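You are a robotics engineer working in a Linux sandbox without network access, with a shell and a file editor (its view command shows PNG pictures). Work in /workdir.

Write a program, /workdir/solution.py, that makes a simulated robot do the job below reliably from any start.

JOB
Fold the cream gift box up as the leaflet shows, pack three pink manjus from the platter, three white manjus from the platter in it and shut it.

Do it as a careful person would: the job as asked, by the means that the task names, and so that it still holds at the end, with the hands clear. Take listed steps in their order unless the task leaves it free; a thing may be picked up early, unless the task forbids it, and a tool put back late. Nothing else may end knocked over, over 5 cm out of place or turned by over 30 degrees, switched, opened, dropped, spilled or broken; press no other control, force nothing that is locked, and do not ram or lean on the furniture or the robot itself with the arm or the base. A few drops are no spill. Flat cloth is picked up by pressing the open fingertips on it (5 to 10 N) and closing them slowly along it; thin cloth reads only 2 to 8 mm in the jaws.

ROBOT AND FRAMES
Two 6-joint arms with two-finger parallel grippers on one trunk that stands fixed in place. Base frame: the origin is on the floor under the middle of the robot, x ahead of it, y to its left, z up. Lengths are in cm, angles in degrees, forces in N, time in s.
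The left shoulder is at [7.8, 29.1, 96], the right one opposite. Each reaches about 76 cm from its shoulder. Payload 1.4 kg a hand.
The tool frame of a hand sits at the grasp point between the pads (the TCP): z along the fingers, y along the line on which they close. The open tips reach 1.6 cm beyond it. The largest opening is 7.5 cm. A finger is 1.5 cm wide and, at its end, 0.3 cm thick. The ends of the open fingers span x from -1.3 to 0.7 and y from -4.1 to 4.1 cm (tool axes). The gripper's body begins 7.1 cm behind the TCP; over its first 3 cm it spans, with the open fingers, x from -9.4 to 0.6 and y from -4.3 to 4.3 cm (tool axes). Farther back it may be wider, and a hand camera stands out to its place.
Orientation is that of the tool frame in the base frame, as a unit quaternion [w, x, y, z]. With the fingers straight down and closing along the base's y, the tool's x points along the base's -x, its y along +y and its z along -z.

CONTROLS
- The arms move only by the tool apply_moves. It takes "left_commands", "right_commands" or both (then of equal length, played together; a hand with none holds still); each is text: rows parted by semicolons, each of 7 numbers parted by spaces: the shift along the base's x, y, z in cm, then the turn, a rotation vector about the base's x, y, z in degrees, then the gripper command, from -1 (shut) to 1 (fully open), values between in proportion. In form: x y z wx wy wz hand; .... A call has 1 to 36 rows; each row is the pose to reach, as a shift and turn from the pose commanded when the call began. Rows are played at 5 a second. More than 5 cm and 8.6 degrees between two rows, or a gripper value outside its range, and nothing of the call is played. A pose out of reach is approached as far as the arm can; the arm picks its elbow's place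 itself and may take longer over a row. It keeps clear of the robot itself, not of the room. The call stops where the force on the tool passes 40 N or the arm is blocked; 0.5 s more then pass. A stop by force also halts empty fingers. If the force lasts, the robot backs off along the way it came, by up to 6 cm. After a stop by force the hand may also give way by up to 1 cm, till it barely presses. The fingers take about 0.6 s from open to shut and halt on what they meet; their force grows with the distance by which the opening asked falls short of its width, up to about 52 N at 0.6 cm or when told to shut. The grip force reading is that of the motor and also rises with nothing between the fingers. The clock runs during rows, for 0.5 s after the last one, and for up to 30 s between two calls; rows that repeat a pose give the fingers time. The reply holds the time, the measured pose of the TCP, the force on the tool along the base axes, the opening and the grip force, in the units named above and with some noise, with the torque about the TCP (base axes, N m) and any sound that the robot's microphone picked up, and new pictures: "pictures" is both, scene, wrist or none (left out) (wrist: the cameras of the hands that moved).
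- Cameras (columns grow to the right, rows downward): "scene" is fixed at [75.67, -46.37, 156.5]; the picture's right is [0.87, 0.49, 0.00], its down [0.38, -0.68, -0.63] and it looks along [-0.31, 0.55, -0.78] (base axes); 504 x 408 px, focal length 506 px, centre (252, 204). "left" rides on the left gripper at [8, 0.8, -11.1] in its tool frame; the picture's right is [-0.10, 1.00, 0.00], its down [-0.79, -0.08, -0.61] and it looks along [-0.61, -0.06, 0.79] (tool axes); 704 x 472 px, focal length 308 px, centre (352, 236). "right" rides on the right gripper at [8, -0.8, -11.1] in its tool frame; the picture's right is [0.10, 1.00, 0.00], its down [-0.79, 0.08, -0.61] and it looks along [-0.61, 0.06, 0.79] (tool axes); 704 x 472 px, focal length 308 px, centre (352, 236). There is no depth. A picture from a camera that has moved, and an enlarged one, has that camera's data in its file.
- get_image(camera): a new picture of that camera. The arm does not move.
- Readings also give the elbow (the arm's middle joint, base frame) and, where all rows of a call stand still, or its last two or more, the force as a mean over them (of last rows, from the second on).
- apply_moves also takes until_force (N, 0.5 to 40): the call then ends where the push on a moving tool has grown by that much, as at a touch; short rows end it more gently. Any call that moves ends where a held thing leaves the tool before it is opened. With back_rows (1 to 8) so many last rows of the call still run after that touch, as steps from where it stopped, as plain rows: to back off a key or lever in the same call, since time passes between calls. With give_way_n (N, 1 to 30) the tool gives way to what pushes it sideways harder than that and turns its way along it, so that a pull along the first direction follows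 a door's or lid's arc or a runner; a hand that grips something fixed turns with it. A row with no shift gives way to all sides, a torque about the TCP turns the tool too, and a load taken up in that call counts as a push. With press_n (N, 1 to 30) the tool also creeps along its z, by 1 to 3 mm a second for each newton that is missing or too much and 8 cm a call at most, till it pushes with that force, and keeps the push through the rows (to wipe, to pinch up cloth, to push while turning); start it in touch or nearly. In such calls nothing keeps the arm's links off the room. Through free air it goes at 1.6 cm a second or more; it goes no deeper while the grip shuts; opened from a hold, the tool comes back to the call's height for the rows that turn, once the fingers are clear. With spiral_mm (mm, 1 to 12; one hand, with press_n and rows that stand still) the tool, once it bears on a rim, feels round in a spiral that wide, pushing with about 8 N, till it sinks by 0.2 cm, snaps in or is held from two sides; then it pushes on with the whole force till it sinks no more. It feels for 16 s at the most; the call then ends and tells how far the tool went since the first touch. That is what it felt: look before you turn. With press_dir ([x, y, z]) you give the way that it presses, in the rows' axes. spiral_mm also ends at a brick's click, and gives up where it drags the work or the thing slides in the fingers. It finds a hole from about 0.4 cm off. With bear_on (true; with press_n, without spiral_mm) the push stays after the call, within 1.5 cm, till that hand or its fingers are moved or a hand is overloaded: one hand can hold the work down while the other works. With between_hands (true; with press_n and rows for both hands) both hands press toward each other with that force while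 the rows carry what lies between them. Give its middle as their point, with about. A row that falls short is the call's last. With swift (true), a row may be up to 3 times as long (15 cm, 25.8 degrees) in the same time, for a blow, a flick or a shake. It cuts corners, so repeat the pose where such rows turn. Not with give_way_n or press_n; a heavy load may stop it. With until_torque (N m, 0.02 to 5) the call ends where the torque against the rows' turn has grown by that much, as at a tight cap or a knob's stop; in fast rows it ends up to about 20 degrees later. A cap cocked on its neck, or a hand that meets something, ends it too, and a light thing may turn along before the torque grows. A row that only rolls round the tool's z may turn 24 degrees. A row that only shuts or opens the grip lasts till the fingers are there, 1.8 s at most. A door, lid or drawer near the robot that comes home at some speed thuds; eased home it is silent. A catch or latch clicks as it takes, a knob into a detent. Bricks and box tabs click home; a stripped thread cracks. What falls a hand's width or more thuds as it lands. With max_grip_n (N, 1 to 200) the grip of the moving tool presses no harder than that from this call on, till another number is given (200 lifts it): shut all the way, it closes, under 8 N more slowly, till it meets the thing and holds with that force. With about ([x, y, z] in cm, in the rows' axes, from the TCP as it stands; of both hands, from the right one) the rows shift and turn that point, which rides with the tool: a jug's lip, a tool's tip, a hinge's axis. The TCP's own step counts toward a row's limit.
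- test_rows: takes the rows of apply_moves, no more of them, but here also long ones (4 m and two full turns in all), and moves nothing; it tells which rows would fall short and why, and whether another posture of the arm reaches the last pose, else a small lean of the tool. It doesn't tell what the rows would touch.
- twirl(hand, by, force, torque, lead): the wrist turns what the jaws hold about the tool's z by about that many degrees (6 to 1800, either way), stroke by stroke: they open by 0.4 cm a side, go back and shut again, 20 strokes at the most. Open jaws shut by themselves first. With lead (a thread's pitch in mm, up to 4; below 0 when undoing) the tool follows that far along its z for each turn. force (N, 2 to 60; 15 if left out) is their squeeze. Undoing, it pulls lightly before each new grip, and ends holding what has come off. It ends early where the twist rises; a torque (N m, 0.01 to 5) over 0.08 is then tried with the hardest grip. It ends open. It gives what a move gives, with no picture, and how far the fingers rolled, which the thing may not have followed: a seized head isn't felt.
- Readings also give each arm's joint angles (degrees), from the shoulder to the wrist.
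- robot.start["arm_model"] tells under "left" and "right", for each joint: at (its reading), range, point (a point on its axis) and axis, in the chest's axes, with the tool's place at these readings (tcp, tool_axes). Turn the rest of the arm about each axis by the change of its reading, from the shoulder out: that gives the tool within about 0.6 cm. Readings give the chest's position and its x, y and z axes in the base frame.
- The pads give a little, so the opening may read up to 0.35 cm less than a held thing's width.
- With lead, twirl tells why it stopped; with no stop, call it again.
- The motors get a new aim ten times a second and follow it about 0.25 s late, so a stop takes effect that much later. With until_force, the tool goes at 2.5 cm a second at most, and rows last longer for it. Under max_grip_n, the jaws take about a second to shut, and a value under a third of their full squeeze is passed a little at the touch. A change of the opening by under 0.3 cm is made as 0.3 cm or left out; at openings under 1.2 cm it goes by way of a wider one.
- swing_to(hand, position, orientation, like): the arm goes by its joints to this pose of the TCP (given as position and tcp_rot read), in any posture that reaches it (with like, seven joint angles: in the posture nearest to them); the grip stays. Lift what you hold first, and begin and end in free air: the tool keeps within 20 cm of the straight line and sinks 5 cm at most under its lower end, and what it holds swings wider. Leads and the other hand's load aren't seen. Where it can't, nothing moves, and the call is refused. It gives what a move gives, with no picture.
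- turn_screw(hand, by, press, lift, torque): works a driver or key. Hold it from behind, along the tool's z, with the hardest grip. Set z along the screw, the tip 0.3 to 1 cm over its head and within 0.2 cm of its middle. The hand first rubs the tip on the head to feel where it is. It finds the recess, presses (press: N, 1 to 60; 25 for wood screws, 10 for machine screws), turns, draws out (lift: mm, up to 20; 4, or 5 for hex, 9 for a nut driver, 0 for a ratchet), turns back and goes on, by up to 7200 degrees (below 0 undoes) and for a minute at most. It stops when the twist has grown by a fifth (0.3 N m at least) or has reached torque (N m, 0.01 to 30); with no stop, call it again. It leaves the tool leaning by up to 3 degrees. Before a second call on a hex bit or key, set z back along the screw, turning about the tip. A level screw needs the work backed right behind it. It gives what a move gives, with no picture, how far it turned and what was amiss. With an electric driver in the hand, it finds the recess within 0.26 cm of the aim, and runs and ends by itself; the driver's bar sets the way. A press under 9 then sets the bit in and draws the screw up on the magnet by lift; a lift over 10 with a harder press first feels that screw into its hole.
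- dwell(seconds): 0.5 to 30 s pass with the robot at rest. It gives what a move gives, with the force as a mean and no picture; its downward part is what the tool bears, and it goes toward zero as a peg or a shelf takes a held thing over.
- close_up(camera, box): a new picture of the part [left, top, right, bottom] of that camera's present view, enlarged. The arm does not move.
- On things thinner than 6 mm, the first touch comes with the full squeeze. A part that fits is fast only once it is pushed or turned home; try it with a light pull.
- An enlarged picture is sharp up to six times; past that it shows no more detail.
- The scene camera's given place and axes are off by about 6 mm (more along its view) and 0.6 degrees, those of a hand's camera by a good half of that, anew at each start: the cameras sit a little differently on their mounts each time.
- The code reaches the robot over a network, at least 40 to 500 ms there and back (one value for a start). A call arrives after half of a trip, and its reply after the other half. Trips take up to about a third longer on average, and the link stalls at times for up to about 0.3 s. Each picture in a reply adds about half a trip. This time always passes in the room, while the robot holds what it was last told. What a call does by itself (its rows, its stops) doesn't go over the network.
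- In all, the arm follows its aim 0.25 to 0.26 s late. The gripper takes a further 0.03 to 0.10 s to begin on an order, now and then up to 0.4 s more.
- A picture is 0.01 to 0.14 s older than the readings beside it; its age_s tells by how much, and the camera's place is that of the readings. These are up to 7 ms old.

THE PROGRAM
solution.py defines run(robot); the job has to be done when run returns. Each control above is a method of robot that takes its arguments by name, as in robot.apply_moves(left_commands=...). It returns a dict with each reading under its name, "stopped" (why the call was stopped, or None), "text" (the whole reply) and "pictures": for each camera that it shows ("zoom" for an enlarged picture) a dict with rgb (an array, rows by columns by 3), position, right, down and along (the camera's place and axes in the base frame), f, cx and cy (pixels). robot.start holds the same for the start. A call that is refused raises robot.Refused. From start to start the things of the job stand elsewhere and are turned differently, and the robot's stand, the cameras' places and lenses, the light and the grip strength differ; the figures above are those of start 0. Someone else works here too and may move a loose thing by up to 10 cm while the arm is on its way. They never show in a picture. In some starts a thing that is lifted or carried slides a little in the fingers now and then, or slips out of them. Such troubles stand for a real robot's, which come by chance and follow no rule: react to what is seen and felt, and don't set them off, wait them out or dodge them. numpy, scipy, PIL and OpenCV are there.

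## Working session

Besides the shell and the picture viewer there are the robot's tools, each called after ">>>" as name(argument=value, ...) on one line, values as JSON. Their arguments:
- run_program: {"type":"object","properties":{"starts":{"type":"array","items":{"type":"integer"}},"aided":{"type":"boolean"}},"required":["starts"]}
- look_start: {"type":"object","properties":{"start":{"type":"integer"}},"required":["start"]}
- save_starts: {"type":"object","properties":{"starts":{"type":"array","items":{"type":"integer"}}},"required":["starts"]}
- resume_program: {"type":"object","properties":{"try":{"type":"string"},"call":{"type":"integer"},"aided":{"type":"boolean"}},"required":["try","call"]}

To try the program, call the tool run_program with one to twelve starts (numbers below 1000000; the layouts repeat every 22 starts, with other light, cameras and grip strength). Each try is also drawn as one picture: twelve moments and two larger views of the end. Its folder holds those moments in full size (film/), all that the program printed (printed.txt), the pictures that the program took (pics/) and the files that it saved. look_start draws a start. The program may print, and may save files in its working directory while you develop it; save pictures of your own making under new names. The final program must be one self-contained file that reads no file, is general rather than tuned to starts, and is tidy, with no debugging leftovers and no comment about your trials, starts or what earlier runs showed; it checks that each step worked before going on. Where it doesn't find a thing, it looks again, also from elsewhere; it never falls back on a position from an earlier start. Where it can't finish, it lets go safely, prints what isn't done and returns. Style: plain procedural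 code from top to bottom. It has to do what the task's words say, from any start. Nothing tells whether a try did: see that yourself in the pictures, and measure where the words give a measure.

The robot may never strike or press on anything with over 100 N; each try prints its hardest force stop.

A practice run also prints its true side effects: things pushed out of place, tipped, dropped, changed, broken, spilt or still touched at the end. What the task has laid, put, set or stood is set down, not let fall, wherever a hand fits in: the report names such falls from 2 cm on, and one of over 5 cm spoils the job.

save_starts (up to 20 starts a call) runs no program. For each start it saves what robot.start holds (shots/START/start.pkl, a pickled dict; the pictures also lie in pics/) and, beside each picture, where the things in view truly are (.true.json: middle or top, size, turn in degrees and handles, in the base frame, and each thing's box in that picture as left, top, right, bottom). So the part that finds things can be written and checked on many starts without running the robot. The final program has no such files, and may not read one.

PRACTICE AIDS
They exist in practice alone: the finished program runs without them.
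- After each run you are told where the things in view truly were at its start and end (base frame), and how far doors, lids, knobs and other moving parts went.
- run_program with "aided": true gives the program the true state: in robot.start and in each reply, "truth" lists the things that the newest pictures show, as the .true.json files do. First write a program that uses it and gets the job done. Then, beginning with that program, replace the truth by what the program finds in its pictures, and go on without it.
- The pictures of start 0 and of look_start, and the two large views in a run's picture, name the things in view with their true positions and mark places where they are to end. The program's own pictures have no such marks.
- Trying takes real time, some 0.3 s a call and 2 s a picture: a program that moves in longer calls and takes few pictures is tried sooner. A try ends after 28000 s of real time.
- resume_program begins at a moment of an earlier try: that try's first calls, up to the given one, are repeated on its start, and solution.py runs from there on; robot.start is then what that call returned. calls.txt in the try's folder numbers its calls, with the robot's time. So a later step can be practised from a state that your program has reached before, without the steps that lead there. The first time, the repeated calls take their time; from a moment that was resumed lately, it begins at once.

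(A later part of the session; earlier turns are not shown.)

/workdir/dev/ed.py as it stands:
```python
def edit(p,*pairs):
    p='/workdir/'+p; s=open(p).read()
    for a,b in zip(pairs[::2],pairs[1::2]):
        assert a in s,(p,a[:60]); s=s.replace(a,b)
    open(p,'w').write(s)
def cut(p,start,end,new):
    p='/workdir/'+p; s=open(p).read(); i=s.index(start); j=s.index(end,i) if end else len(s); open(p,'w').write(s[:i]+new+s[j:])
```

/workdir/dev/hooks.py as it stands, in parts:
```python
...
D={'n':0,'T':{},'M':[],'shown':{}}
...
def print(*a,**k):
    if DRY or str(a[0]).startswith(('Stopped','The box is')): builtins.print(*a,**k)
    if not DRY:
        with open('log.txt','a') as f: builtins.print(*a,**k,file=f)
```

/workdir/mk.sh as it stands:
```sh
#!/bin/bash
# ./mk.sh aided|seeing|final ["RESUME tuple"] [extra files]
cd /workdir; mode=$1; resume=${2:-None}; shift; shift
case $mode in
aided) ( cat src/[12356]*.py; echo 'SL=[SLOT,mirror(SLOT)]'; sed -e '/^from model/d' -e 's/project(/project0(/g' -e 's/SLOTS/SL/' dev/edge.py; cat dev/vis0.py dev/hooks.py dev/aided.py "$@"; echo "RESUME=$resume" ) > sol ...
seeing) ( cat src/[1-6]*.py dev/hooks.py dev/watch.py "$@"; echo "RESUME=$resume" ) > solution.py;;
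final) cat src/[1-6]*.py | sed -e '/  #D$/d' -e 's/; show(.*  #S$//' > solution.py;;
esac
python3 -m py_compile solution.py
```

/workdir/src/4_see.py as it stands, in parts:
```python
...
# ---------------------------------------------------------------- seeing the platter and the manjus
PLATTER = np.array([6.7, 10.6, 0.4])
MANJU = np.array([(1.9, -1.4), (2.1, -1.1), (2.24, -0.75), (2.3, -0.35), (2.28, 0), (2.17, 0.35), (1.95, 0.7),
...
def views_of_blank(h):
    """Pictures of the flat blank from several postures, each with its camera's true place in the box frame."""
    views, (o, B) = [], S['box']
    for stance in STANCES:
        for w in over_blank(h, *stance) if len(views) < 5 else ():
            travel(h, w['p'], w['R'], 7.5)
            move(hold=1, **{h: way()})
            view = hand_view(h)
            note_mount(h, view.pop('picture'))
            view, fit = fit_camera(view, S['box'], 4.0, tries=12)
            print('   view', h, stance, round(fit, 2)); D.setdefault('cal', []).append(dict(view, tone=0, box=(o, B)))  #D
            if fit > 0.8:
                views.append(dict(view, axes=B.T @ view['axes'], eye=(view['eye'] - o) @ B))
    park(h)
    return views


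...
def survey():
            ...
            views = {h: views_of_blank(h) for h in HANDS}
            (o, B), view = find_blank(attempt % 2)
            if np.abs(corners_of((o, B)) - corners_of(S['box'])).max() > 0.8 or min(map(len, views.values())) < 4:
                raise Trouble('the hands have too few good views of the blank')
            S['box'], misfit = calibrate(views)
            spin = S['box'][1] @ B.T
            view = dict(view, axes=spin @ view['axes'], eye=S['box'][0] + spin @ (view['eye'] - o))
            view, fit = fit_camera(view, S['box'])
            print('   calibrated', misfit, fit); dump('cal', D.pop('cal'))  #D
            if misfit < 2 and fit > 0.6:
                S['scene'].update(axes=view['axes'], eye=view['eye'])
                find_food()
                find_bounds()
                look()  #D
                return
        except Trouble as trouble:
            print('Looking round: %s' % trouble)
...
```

```bash
cd /workdir; sed -i 's/PLATTER = np.array(\[6.7, 10.6, 0.4\])/PLATTER = np.array([6.9, 10.9, 0.4])/; /D\[.platter.\]/d' src/4_see.py; python3 - <<'E'
import sys; sys.path.insert(0,'dev')
from ed import *
edit('src/4_see.py',"print('   view', h, stance, round(fit, 2)); D","D","print('   calibrated', misfit, fit);","print('   calibrated', round(misfit, 2), round(fit, 2), np.round([v['fit'] for v in D['cal']], 2));","box=(o, B)))  #D","box=(o, B), fit=fit))  #D")
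E
./mk.sh seeing; cat > lg.sh <<'E'
#!/bin/bash
# lg.sh RUNPREFIX [grep -v pattern]
for r in /workdir/runs/$1*; do echo "== $(basename $r) $(tail -1 $r/calls.txt | cut -c1-20)"; grep -v "${2:-^ >\|   @}" $r/log.txt | cut -c1-${W:-170}; done
E
chmod +x lg.sh
```

```text
(no output)
```

>>> run_program(starts=[0,8,13], aided=true)

```text
start 0: the program crashed; ended at 770 s after 267 calls; force stops 0; side effects: none; picture: runs/071_start0/film.png
truly, at the start (base frame, cm): cream gift box middle [40.8, 15.8, 72.1], turned -46.0 degrees; pink manju middle [63.1, 0.9, 74.2], turned -45.0 degrees; cream gift box inside top [40.9, 16.0, 72.3], turned -46.0 degrees; pink manju middle [57.6, -4.6, 74.2], turned -45.0 degrees; pink manju middle [52.1, -10.1, 74.2], turned -45.0 degrees; white manju middle [57.8, -15.8, 74.2], turned -45.0 degrees; white manju middle [63.3, -10.2, 74.2], turned -45.0 degrees; white manju middle [68.8, -4.7, 74.2], turned -45.0 degrees; cream gift box left front ear middle [24.6, 17.9, 72.1], turned to -0.0 degrees (shut 90.0, open 0.0); cream gift box front wall middle [33.4, 8.8, 72.1], turned to -0.0 degrees (shut 90.0, open 0.0); cream gift box wall top middle [31.3, 6.8, 72.1], turned to -0.0 degrees (shut 90.0, open 0.0); cream gift box left side middle [32.0, 25.0, 72.1], turned to 0.0 degrees (shut 90.0, open 0.0); cream gift box inner wall middle [29.3, 4.8, 72.1], turned to -0.0 degrees (shut 90.0, open 0.0); cream gift box right front ear middle [42.2, -0.4, 72.1], turned to -0.0 degrees (shut 90.0, open 0.0); cream gift box left back ear middle [39.3, 32.1, 72.1], turned to 0.0 degrees (shut 90.0, open 0.0); cream gift box back wall middle [48.2, 22.9, 72.1], turned to -0.0 degrees (shut 90.0, open 0.0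)
truly, at the end (base frame, cm): cream gift box middle [40.6, 13.4, 72.1], turned -50.0 degrees; pink manju middle [63.1, 0.9, 74.2], turned -45.0 degrees; cream gift box inside top [40.7, 13.5, 72.3], turned -50.0 degrees; pink manju middle [57.6, -4.6, 74.2], turned -45.0 degrees; pink manju middle [52.1, -10.1, 74.2], turned -45.0 degrees; white manju middle [57.8, -15.8, 74.2], turned -45.0 degrees; white manju middle [63.3, -10.2, 74.2], turned -45.0 degrees; white manju middle [68.8, -4.7, 74.2], turned -45.0 degrees; cream gift box left back ear middle [40.6, 24.5, 75.6], turned to 93.9 degrees (shut 90.0, open 0.0); cream gift box left lid wing middle [48.7, 35.3, 72.2], turned to 0.0 degrees (shut 90.0, open 0.0); cream gift box left side middle [33.4, 22.0, 74.5], turned to 66.1 degrees (shut 90.0, open 0.0); cream gift box back wall middle [48.4, 19.9, 72.2], turned to 0.1 degrees (shut 90.0, open 0.0); cream gift box lid middle [55.9, 26.1, 72.2], turned to -0.1 degrees (shut 90.0, open 0.0); cream gift box inner wall middle [35.1, 8.9, 78.2], turned to 1.6 degrees (shut 90.0, open 0.0); cream gift box lid flap middle [63.0, 32.0, 72.2], turned to 0.0 degrees (shut 90.0, open 0.0); cream gift box wall top middle [33.2, 7.2, 76.9], turned to 88.0 degrees (shut 90.0, open 0.0)
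truly, parts that move: cream gift box left front ear turns from 90 (shut) to 0 (open) degrees: -0 at the start, -8.2 to 172 on the way, 102.7 at the end; cream gift box front wall turns from 90 (shut) to 0 (open) degrees: -0 at the start, -0 to 109.4 on the way, 63.8 at the end; cream gift box wall top turns from 90 (shut) to 0 (open) degrees: -0 at the start, -0 to 149.8 on the way, 88 at the end; cream gift box left side turns from 90 (shut) to 0 (open) degrees: 0 at the start, 0 to 138.6 on the way, 66.1 at the end; cream gift box inner wall turns from 90 (shut) to 0 (open) degrees: -0 at the start, -0 to 12.3 on the way, 1.6 at the end; cream gift box right front ear turns from 90 (shut) to 0 (open) degrees: -0 at the start, -18.4 to 169.4 on the way, 100.5 at the end; cream gift box left back ear turns from 90 (shut) to 0 (open) degrees: 0 at the start, -8.2 to 158.9 on the way, 93.9 at the end; cream gift box back wall turns from 90 (shut) to 0 (open) degrees: -0 at the start, -0.7 to 2.3 on the way, 0.1 at the end
Traceback (most recent call last):
  File "solution.py", line 1924, in run
    step()
    ~~~~^^
  File "solution.py", line 1682, in fold_tray
    persist('lock the front wall', lambda: angle('fw') > 82 and angle('wt') + angle('iw') > 168,
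    ~~~~~~~^^^^^^^^^^^^^^^^^^^^^^^^^^^^^^^^^^^^^^^^^^^^^^^^^^^^^^^^^^^^^^^^^^^^^^^^^^^^^^^^^^^^^
  File "solution.py", line 1271, in persist
    step()
    ~~~~^^
  File "solution.py", line 1601, in roll_front
    states += [(87, wt + 4, iw + 4, 1.5)] * (wt + iw > 8) + [s for s in ROLL if s[1] + s[2] > wt + iw + 3]
              ~~~~~~~~~~~~~~~~~~~~~~~~~~~~^~~~~~~~~~~~~~~
TypeError: can't multiply sequence by non-int of type 'numpy.bool'

start 8: the program crashed; ended at 932 s after 328 calls; force stops 1, the hardest at 40 N; side effects: none; picture: runs/071_start8/film.png
truly, at the start (base frame, cm): cream gift box middle [44.1, 11.7, 72.1], turned -50.0 degrees; pink manju middle [55.6, -13.6, 74.2], turned -45.0 degrees; cream gift box inside top [44.3, 11.8, 72.3], turned -50.0 degrees; pink manju middle [66.7, -2.6, 74.2], turned -45.0 degrees; pink manju middle [61.2, -8.1, 74.2], turned -45.0 degrees; white manju middle [61.3, -19.3, 74.2], turned -45.0 degrees; white manju middle [72.3, -8.3, 74.2], turned -45.0 degrees; white manju middle [66.8, -13.8, 74.2], turned -45.0 degrees; cream gift box left front ear middle [28.1, 14.7, 72.1], turned to -0.0 degrees (shut 90.0, open 0.0); cream gift box inner wall middle [32.0, 1.3, 72.1], turned to -0.0 degrees (shut 90.0, open 0.0); cream gift box wall top middle [34.2, 3.2, 72.1], turned to -0.0 degrees (shut 90.0, open 0.0); cream gift box front wall middle [36.4, 5.0, 72.1], turned to -0.0 degrees (shut 90.0, open 0.0); cream gift box left side middle [35.9, 21.4, 72.1], turned to 0.0 degrees (shut 90.0, open 0.0); cream gift box right front ear middle [44.6, -4.6, 72.1], turned to -0.0 degrees (shut 90.0, open 0.0); cream gift box left back ear middle [43.6, 27.9, 72.1], turned to 0.0 degrees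 (shut 90.0, open 0.0); cream gift box right side middle [52.4, 2.0, 72.1], turned to 0.0 degrees (shut 90.0, open 0.0)
truly, at the end (base frame, cm): cream gift box middle [41.4, 13.2, 72.2], turned -50.0 degrees; pink manju middle [55.6, -13.6, 74.2], turned -45.0 degrees; cream gift box inside top [41.5, 13.3, 72.3], turned -50.0 degrees; pink manju middle [66.7, -2.6, 74.2], turned -45.0 degrees; pink manju middle [61.2, -8.1, 74.2], turned -45.0 degrees; white manju middle [61.3, -19.3, 74.2], turned -45.0 degrees; white manju middle [72.3, -8.3, 74.2], turned -45.0 degrees; white manju middle [66.8, -13.8, 74.2], turned -45.0 degrees; cream gift box left lid wing middle [49.3, 35.1, 72.2], turned to 0.0 degrees (shut 90.0, open 0.0); cream gift box left side middle [34.6, 21.2, 74.7], turned to 82.1 degrees (shut 90.0, open 0.0); cream gift box left back ear middle [41.6, 23.5, 75.1], turned to 99.0 degrees (shut 90.0, open 0.0); cream gift box back wall middle [49.2, 19.8, 72.2], turned to 0.0 degrees (shut 90.0, open 0.0); cream gift box lid middle [56.6, 26.0, 72.2], turned to -0.0 degrees (shut 90.0, open 0.0); cream gift box inner wall middle [35.0, 7.8, 78.0], turned to 43.3 degrees (shut 90.0, open 0.0); cream gift box lid flap middle [63.6, 32.0, 72.1], turned to 0.0 degrees (shut 90.0, open 0.0); cream gift box wall top middle [33.2, 6.3, 76.5], turned to 55.7 degrees (shut 90.0, open 0.0)
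truly, parts that move: cream gift box left front ear turns from 90 (shut) to 0 (open) degrees: -0 at the start, -7.4 to 156 on the way, 85.9 at the end; cream gift box inner wall turns from 90 (shut) to 0 (open) degrees: -0 at the start, -0.1 to 79.7 on the way, 43.3 at the end; cream gift box wall top turns from 90 (shut) to 0 (open) degrees: -0 at the start, -0 to 98.6 on the way, 55.7 at the end; cream gift box front wall turns from 90 (shut) to 0 (open) degrees: -0 at the start, -0 to 92.7 on the way, 52.7 at the end; cream gift box left side turns from 90 (shut) to 0 (open) degrees: 0 at the start, 0 to 138.1 on the way, 82.1 at the end; cream gift box right front ear turns from 90 (shut) to 0 (open) degrees: -0 at the start, -12.4 to 167.8 on the way, 86.7 at the end; cream gift box left back ear turns from 90 (shut) to 0 (open) degrees: 0 at the start, -7.3 to 166.7 on the way, 99 at the end; cream gift box right side turns from 90 (shut) to 0 (open) degrees: 0 at the start, 0 to 140.6 on the way, 83.4 at the end
Traceback (most recent call last):
  File "solution.py", line 1924, in run
    step()
    ~~~~^^
  File "solution.py", line 1682, in fold_tray
    persist('lock the front wall', lambda: angle('fw') > 82 and angle('wt') + angle('iw') > 168,
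    ~~~~~~~^^^^^^^^^^^^^^^^^^^^^^^^^^^^^^^^^^^^^^^^^^^^^^^^^^^^^^^^^^^^^^^^^^^^^^^^^^^^^^^^^^^^^
  File "solution.py", line 1271, in persist
    step()
    ~~~~^^
  File "solution.py", line 1601, in roll_front
    states += [(87, wt + 4, iw + 4, 1.5)] * (wt + iw > 8) + [s for s in ROLL if s[1] + s[2] > wt + iw + 3]
              ~~~~~~~~~~~~~~~~~~~~~~~~~~~~^~~~~~~~~~~~~~~
TypeError: can't multiply sequence by non-int of type 'numpy.bool'

start 13: the program crashed; ended at 674 s after 250 calls; force stops 0; side effects: none; picture: runs/071_start13/film.png
truly, at the start (base frame, cm): cream gift box middle [38.2, 16.0, 72.1], turned -45.0 degrees; pink manju middle [59.6, 4.5, 74.2], turned -45.0 degrees; cream gift box inside top [38.3, 16.1, 72.3], turned -45.0 degrees; pink manju middle [54.1, -1.1, 74.2], turned -45.0 degrees; pink manju middle [48.6, -6.6, 74.2], turned -45.0 degrees; white manju middle [59.8, -6.7, 74.2], turned -45.0 degrees; white manju middle [54.2, -12.2, 74.2], turned -45.0 degrees; white manju middle [65.3, -1.2, 74.2], turned -45.0 degrees; cream gift box left front ear middle [22.0, 17.9, 72.1], turned to -0.0 degrees (shut 90.0, open 0.0); cream gift box right front ear middle [39.8, -0.2, 72.1], turned to -0.0 degrees (shut 90.0, open 0.0); cream gift box front wall middle [30.9, 8.8, 72.1], turned to -0.0 degrees (shut 90.0, open 0.0); cream gift box wall top middle [28.9, 6.8, 72.1], turned to -0.0 degrees (shut 90.0, open 0.0); cream gift box inner wall middle [26.9, 4.8, 72.1], turned to -0.0 degrees (shut 90.0, open 0.0); cream gift box left side middle [29.3, 25.1, 72.1], turned to 0.0 degrees (shut 90.0, open 0.0); cream gift box left back ear middle [36.5, 32.2, 72.1], turned to 0.0 degrees (shut 90.0, open 0.0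); cream gift box right side middle [47.1, 7.0, 72.1], turned to 0.0 degrees (shut 90.0, open 0.0)
truly, at the end (base frame, cm): cream gift box middle [42.9, 6.2, 72.6], turned -49.0 degrees; pink manju middle [62.0, 0.9, 74.2], turned -30.0 degrees; cream gift box inside top [43.0, 6.3, 72.7], turned -49.0 degrees; pink manju middle [55.4, -4.6, 74.2], turned -52.0 degrees; pink manju middle [48.6, -6.7, 74.2], turned -45.0 degrees; white manju middle [59.8, -6.7, 74.2], turned -45.0 degrees; white manju middle [54.2, -12.2, 74.2], turned -45.0 degrees; white manju middle [65.8, -1.6, 74.2], turned -46.0 degrees; cream gift box left lid wing middle [50.4, 28.3, 72.8], turned to 1.4 degrees (shut 90.0, open 0.0); cream gift box left back ear middle [43.2, 18.1, 75.6], turned to 73.6 degrees (shut 90.0, open 0.0); cream gift box left side middle [35.5, 14.7, 74.5], turned to 66.7 degrees (shut 90.0, open 0.0); cream gift box lid middle [57.8, 19.3, 73.2], turned to -0.7 degrees (shut 90.0, open 0.0); cream gift box back wall middle [50.6, 12.9, 72.7], turned to 3.6 degrees (shut 90.0, open 0.0)
truly, parts that move: cream gift box left front ear turns from 90 (shut) to 0 (open) degrees: -0 at the start, -6.1 to 154.3 on the way, 80.8 at the end; cream gift box right front ear turns from 90 (shut) to 0 (open) degrees: -0 at the start, -7.7 to 152.6 on the way, 88.7 at the end; cream gift box front wall turns from 90 (shut) to 0 (open) degrees: -0 at the start, -0 to 92.7 on the way, 39.1 at the end; cream gift box wall top turns from 90 (shut) to 0 (open) degrees: -0 at the start, -0 to 79 on the way, 55.9 at the end; cream gift box inner wall turns from 90 (shut) to 0 (open) degrees: -0 at the start, -0 to 84.4 on the way, 64.5 at the end; cream gift box left side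 turns from 90 (shut) to 0 (open) degrees: 0 at the start, 0 to 137.5 on the way, 66.7 at the end; cream gift box left back ear turns from 90 (shut) to 0 (open) degrees: 0 at the start, -6.1 to 162.8 on the way, 73.6 at the end; cream gift box right side turns from 90 (shut) to 0 (open) degrees: 0 at the start, 0 to 138.3 on the way, 87.3 at the end
Traceback (most recent call last):
  File "solution.py", line 1924, in run
    step()
    ~~~~^^
  File "solution.py", line 1682, in fold_tray
    persist('lock the front wall', lambda: angle('fw') > 82 and angle('wt') + angle('iw') > 168,
    ~~~~~~~^^^^^^^^^^^^^^^^^^^^^^^^^^^^^^^^^^^^^^^^^^^^^^^^^^^^^^^^^^^^^^^^^^^^^^^^^^^^^^^^^^^^^
  File "solution.py", line 1271, in persist
    step()
    ~~~~^^
  File "solution.py", line 1601, in roll_front
    states += [(87, wt + 4, iw + 4, 1.5)] * (wt + iw > 8) + [s for s in ROLL if s[1] + s[2] > wt + iw + 3]
              ~~~~~~~~~~~~~~~~~~~~~~~~~~~~^~~~~~~~~~~~~~~
TypeError: can't multiply sequence by non-int of type 'numpy.bool'
```

```bash
cd /workdir; ./lg.sh 071 '^ >\|   @\|^\[[0-9]*\] \(up\|over\|moved\)' | head -220
```

```text
== 071_start0 267 769.9 s close_up
   food 6  [1.9 1.8 1.8 2.  2.  1.8] [7. 7. 7. 7. 7. 7.]
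   calibrated 0.65 0.99 [0.99 0.96 0.95 0.97 0.98 0.96 0.96 0.94 0.98 0.93]
   food 43  [1.  1.1 1.  0.9 1.1 1. ] [7. 7. 7. 7. 7. 7.]
 = [45] look u16.7 v40.0 -46 q0.99 e[0. 0.] -0
 = [61] look u16.8 v40.1 -46 q0.94 e[-0.1 0.1] -0 ls82
 = [70] look u17.4 v36.3 -45 q0.95 e[-0.1 0. ] -1
Trying to fold the right side: the right hand is held up
 = [84] look u17.0 v36.3 -46 q0.96 e[-0.1 0. ] -0 rs0
 = [100] look u17.2 v36.5 -46 q0.83 e[-0. 0.] -0 rs85
 = [109] look u19.0 v38.2 -45 q0.84 e[-0. -0.] -1
 = [123] look u18.8 v39.5 -51 q0.84 e[-0. -0.] -1 lfe81
 = [137] look u18.8 v39.5 -51 q0.86 e[-0. -0.] -1 ls67 lfe104
 = [146] look u18.2 v38.2 -45 q0.85 e[-0.1 -0. ] -1 ls82
 = [160] look u18.2 v38.2 -45 q0.85 e[-0.1 -0. ] -1 rs72 rfe91
 = [174] look u18.2 v38.2 -45 q0.86 e[-0.1 -0. ] -1 ls67 lbe94
 = [188] look u18.1 v38.3 -45 q0.93 e[-0.1 0. ] -1 rs77 rbe96
 = [200] look u18.1 v38.3 -45 q0.93 e[-0.1 0. ] -1 ls83
 = [214] look u18.4 v38.1 -50 q0.91 e[-0.1 0. ] -0 fw13
 = [227] look u18.4 v38.0 -50 q0.92 e[-0.1 0.1] -0 fw47
[258] rolled R [-0. -6.9 2.3] e[-0. -0.3 0.1] F[-1. -1. 4.] g2.3 lfe=166 fw=87 wt=140 iw=9 rfe=167 box[0.8 0.1]-0
[260] pull R [-0.2 -6.7 2.8] e[-0.2 -0. 0.6] F[0. -2. 1.] g2.0 lfe=165 fw=85 wt=149 iw=1 rfe=166 bw=2 box[0.8 0.1]-0
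 = [266] look u18.2 v38.2 -50 q0.79 e[ 0.1 -0.1] -0 rs68 ls70/66 fw60 wt65 iw41/2
== 071_start13 250 674.4 s close_up
   food 6  [0.7 1.1 0.9 0.7 1.1 0.9] [7. 7. 7. 7. 6. 6.]
   calibrated 0.72 0.99 [0.97 0.98 0.95 1.   0.78 0.96 0.97 0.98 0.91 0.99 0.98]
   food 46  [1.5 1.4 1.5 1.4 1.5 1.5] [7. 7. 7. 7. 7. 6.]
 = [48] look u14.8 v37.3 -45 q0.99 e[0. 0.] 0
 = [64] look u14.9 v37.3 -46 q0.95 e[0. 0.] -0 ls81
 = [73] look u17.4 v36.0 -45 q0.97 e[0.1 0. ] 0
Trying to fold the right side: the right hand is held up
 = [87] look u14.1 v36.5 -48 q0.95 e[0. 0.] 0 rs1
 = [103] look u14.1 v36.6 -48 q0.91 e[-0. -0.] 0 rs82
 = [112] look u18.8 v37.3 -45 q0.92 e[ 0. -0.] 0
 = [126] look u19.1 v37.9 -48 q0.92 e[ 0.1 -0. ] 0 ls73 lfe92
 = [140] look u19.1 v37.9 -48 q0.88 e[ 0.1 -0. ] 0 rs70 rfe92
 = [154] look u19.1 v37.9 -48 q0.86 e[ 0.1 -0. ] 0 ls68 lbe96
 = [168] look u19.1 v38.0 -48 q0.90 e[ 0. -0.1] 0 rs75 rbe95
 = [180] look u19.1 v38.0 -48 q0.91 e[ 0. -0.1] 0 ls81
 = [192] look u19.1 v38.0 -48 q0.91 e[ 0. -0.] 0 rs83
 = [206] look u19.1 v37.9 -48 q0.89 e[ 0. -0.] 0 fw13
 = [219] look u19.1 v37.9 -48 q0.86 e[ 0.1 -0. ] 0 fw46
Trying to lock the front wall: the right hand is held up
 = [247] look u20.3 v35.7 -47 q0.26 e[ 1.9 -4.8] -2 rs47 ls85/67 lbe87/74 lfe90/81 fw72 wt36 iw1
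 = [249] look u24.3 v34.1 -48 q0.60 e[ 0.2 -0.8] -1 ls79/67 lbe76 rfe86 lfe79 fw37 wt67 iw13
== 071_start8 328 932.2 s close_up
   food 6  [1.5 1.6 1.7 1.5 1.7 1.6] [7. 7. 7. 6. 6. 6.]
   calibrated 0.56 0.99 [0.98 1.   0.92 1.   0.97 0.93 0.95 0.98 0.94 0.98]
   food 43  [0.8 0.8 0.8 0.8 0.7 0.7] [7. 7. 7. 6. 6. 6.]
 = [45] look u22.7 v40.0 -49 q0.99 e[0. 0.] -1
   # 55 stopped in row 5 (left hand): the force on the tool passed its limit at 40 N (the readings are from after the stop); the commanded pose is now the measured one
Trying to fold the left side: the move ended early: stopped in row 5 (left hand): the force on the tool passed its limit at 40 N (the readings are from after the stop); t
 = [61] look u22.8 v40.1 -49 q0.99 e[0. 0.] 0 ls13
 = [74] look u22.7 v40.2 -49 q0.95 e[ 0.1 -0. ] 0 ls81
 = [83] look u17.8 v36.1 -45 q0.91 e[0. 0.] -0
Trying to fold the right side: the right hand is held up
 = [96] look u14.9 v36.7 -48 q0.98 e[ 0. -0.] -0 rs-0
 = [112] look u15.1 v36.7 -48 q0.94 e[ 0. -0.] -0 rs84
 = [121] look u18.8 v38.2 -45 q0.90 e[ 0. -0.] 0
 = [135] look u19.6 v38.8 -49 q0.91 e[0.1 0. ] -0 ls67 lfe94
 = [149] look u19.6 v38.8 -49 q0.91 e[0.1 0. ] -0 rs78 rfe1
 = [163] look u19.6 v38.8 -49 q0.91 e[0.1 0. ] -0 rfe2
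 = [177] look u19.6 v38.8 -49 q0.90 e[0.1 0. ] -0 rfe1
 = [191] look u19.6 v38.8 -49 q0.88 e[0.1 0. ] -0 rs70 rfe82
 = [205] look u19.6 v38.8 -48 q0.89 e[0.1 0. ] -1 rfe102
 = [219] look u19.6 v38.8 -48 q0.89 e[0.1 0. ] -1 lbe99
 = [233] look u19.6 v39.2 -49 q0.90 e[0. 0.] -0 rs75 rbe97
 = [245] look u19.6 v39.2 -49 q0.91 e[0. 0.] -0 ls81
 = [257] look u19.6 v39.2 -49 q0.92 e[0. 0.] -0 rs85
 = [271] look u19.7 v39.1 -50 q0.90 e[-0. -0.] -0 fw9
 = [284] look u19.7 v39.0 -50 q0.88 e[-0. 0.] -0 fw43
[319] rolled R [-0.1 -6.5 2.3] e[-0.1 0.1 0.2] F[1. -3. 8.] g2.5 lfe=90 iw=54 wt=97 fw=89 ls=90 rfe=90 box[ 0.2 -0.5]-0
[321] pull R [0.1 -6.6 2.5] e[0.1 0.1 0.3] F[0. -4. -0.] g1.7 lfe=92 iw=78 wt=84 fw=90 ls=89 rfe=92 box[ 0.2 -0.4]-0
 = [327] look u19.7 v39.0 -50 q0.85 e[0.1 0. ] -0 rfe102 lfe93/86 fw54 wt64 iw34/43
```

```bash
cd /workdir; wc -l src/*.py dev/*.py; cat mk.sh
```

```text
   280 src/1_core.py
    80 src/2_box.py
   280 src/3_room.py
   617 src/4_see.py
   442 src/5_fold.py
   230 src/6_pack.py
    67 dev/aided.py
    16 dev/an1.py
    22 dev/an10.py
    24 dev/an11.py
    10 dev/an12.py
    19 dev/an13.py
    19 dev/an14.py
    32 dev/an2.py
    22 dev/an3.py
    18 dev/an4.py
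    27 dev/an5.py
    15 dev/an6.py
     9 dev/an7.py
    32 dev/an8.py
    10 dev/an9.py
    30 dev/body.py
    33 dev/boxfk.py
    29 dev/cal0.py
   253 dev/core.py
    44 dev/devlib.py
    21 dev/dry.py
     1 dev/e0.py
    14 dev/e1.py
    13 dev/e10.py
     6 dev/e11.py
    18 dev/e12.py
    14 dev/e13.py
     3 dev/e14.py
     7 dev/e15.py
     8 dev/e16.py
     5 dev/e17.py
     5 dev/e18.py
    13 dev/e19.py
    19 dev/e2.py
     3 dev/e20.py
     8 dev/e21.py
    18 dev/e3.py
    17 dev/e4.py
    14 dev/e5.py
    12 dev/e6.py
     5 dev/e7.py
    21 dev/e8.py
     9 dev/e9.py
     7 dev/ed.py
    43 dev/edge.py
   104 dev/f1.py
   161 dev/f2.py
   252 dev/f3.py
   279 dev/f4.py
   285 dev/f5.py
    83 dev/f6.py
   102 dev/f7.py
    98 dev/f8.py
    98 dev/f8_ok.py
    60 dev/hooks.py
    25 dev/kin.py
    93 dev/lib0.py
    23 dev/model.py
    20 dev/rect.py
   189 dev/room.py
    11 dev/t1.py
    12 dev/t2.py
    12 dev/t3.py
    13 dev/t4.py
    17 dev/t5.py
    41 dev/vis0.py
    19 dev/vt.py
    33 dev/watch.py
    10 dev/why.py
  5004 total
#!/bin/bash
# ./mk.sh aided|seeing|final ["RESUME tuple"] [extra files]
cd /workdir; mode=$1; resume=${2:-None}; shift; shift
case $mode in
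aided) ( cat src/[12356]*.py; echo 'SL=[SLOT,mirror(SLOT)]'; sed -e '/^from model/d' -e 's/project(/project0(/g' -e 's/SLOTS/SL/' dev/edge.py; cat dev/vis0.py dev/hooks.py dev/aided.py "$@"; echo "RESUME=$resume" ) > solution.py;;
seeing) ( cat src/[1-6]*.py dev/hooks.py dev/watch.py "$@"; echo "RESUME=$resume" ) > solution.py;;
final) cat src/[1-6]*.py | sed -e '/  #D$/d' -e 's/; show(.*  #S$//' > solution.py;;
esac
python3 -m py_compile solution.py
```

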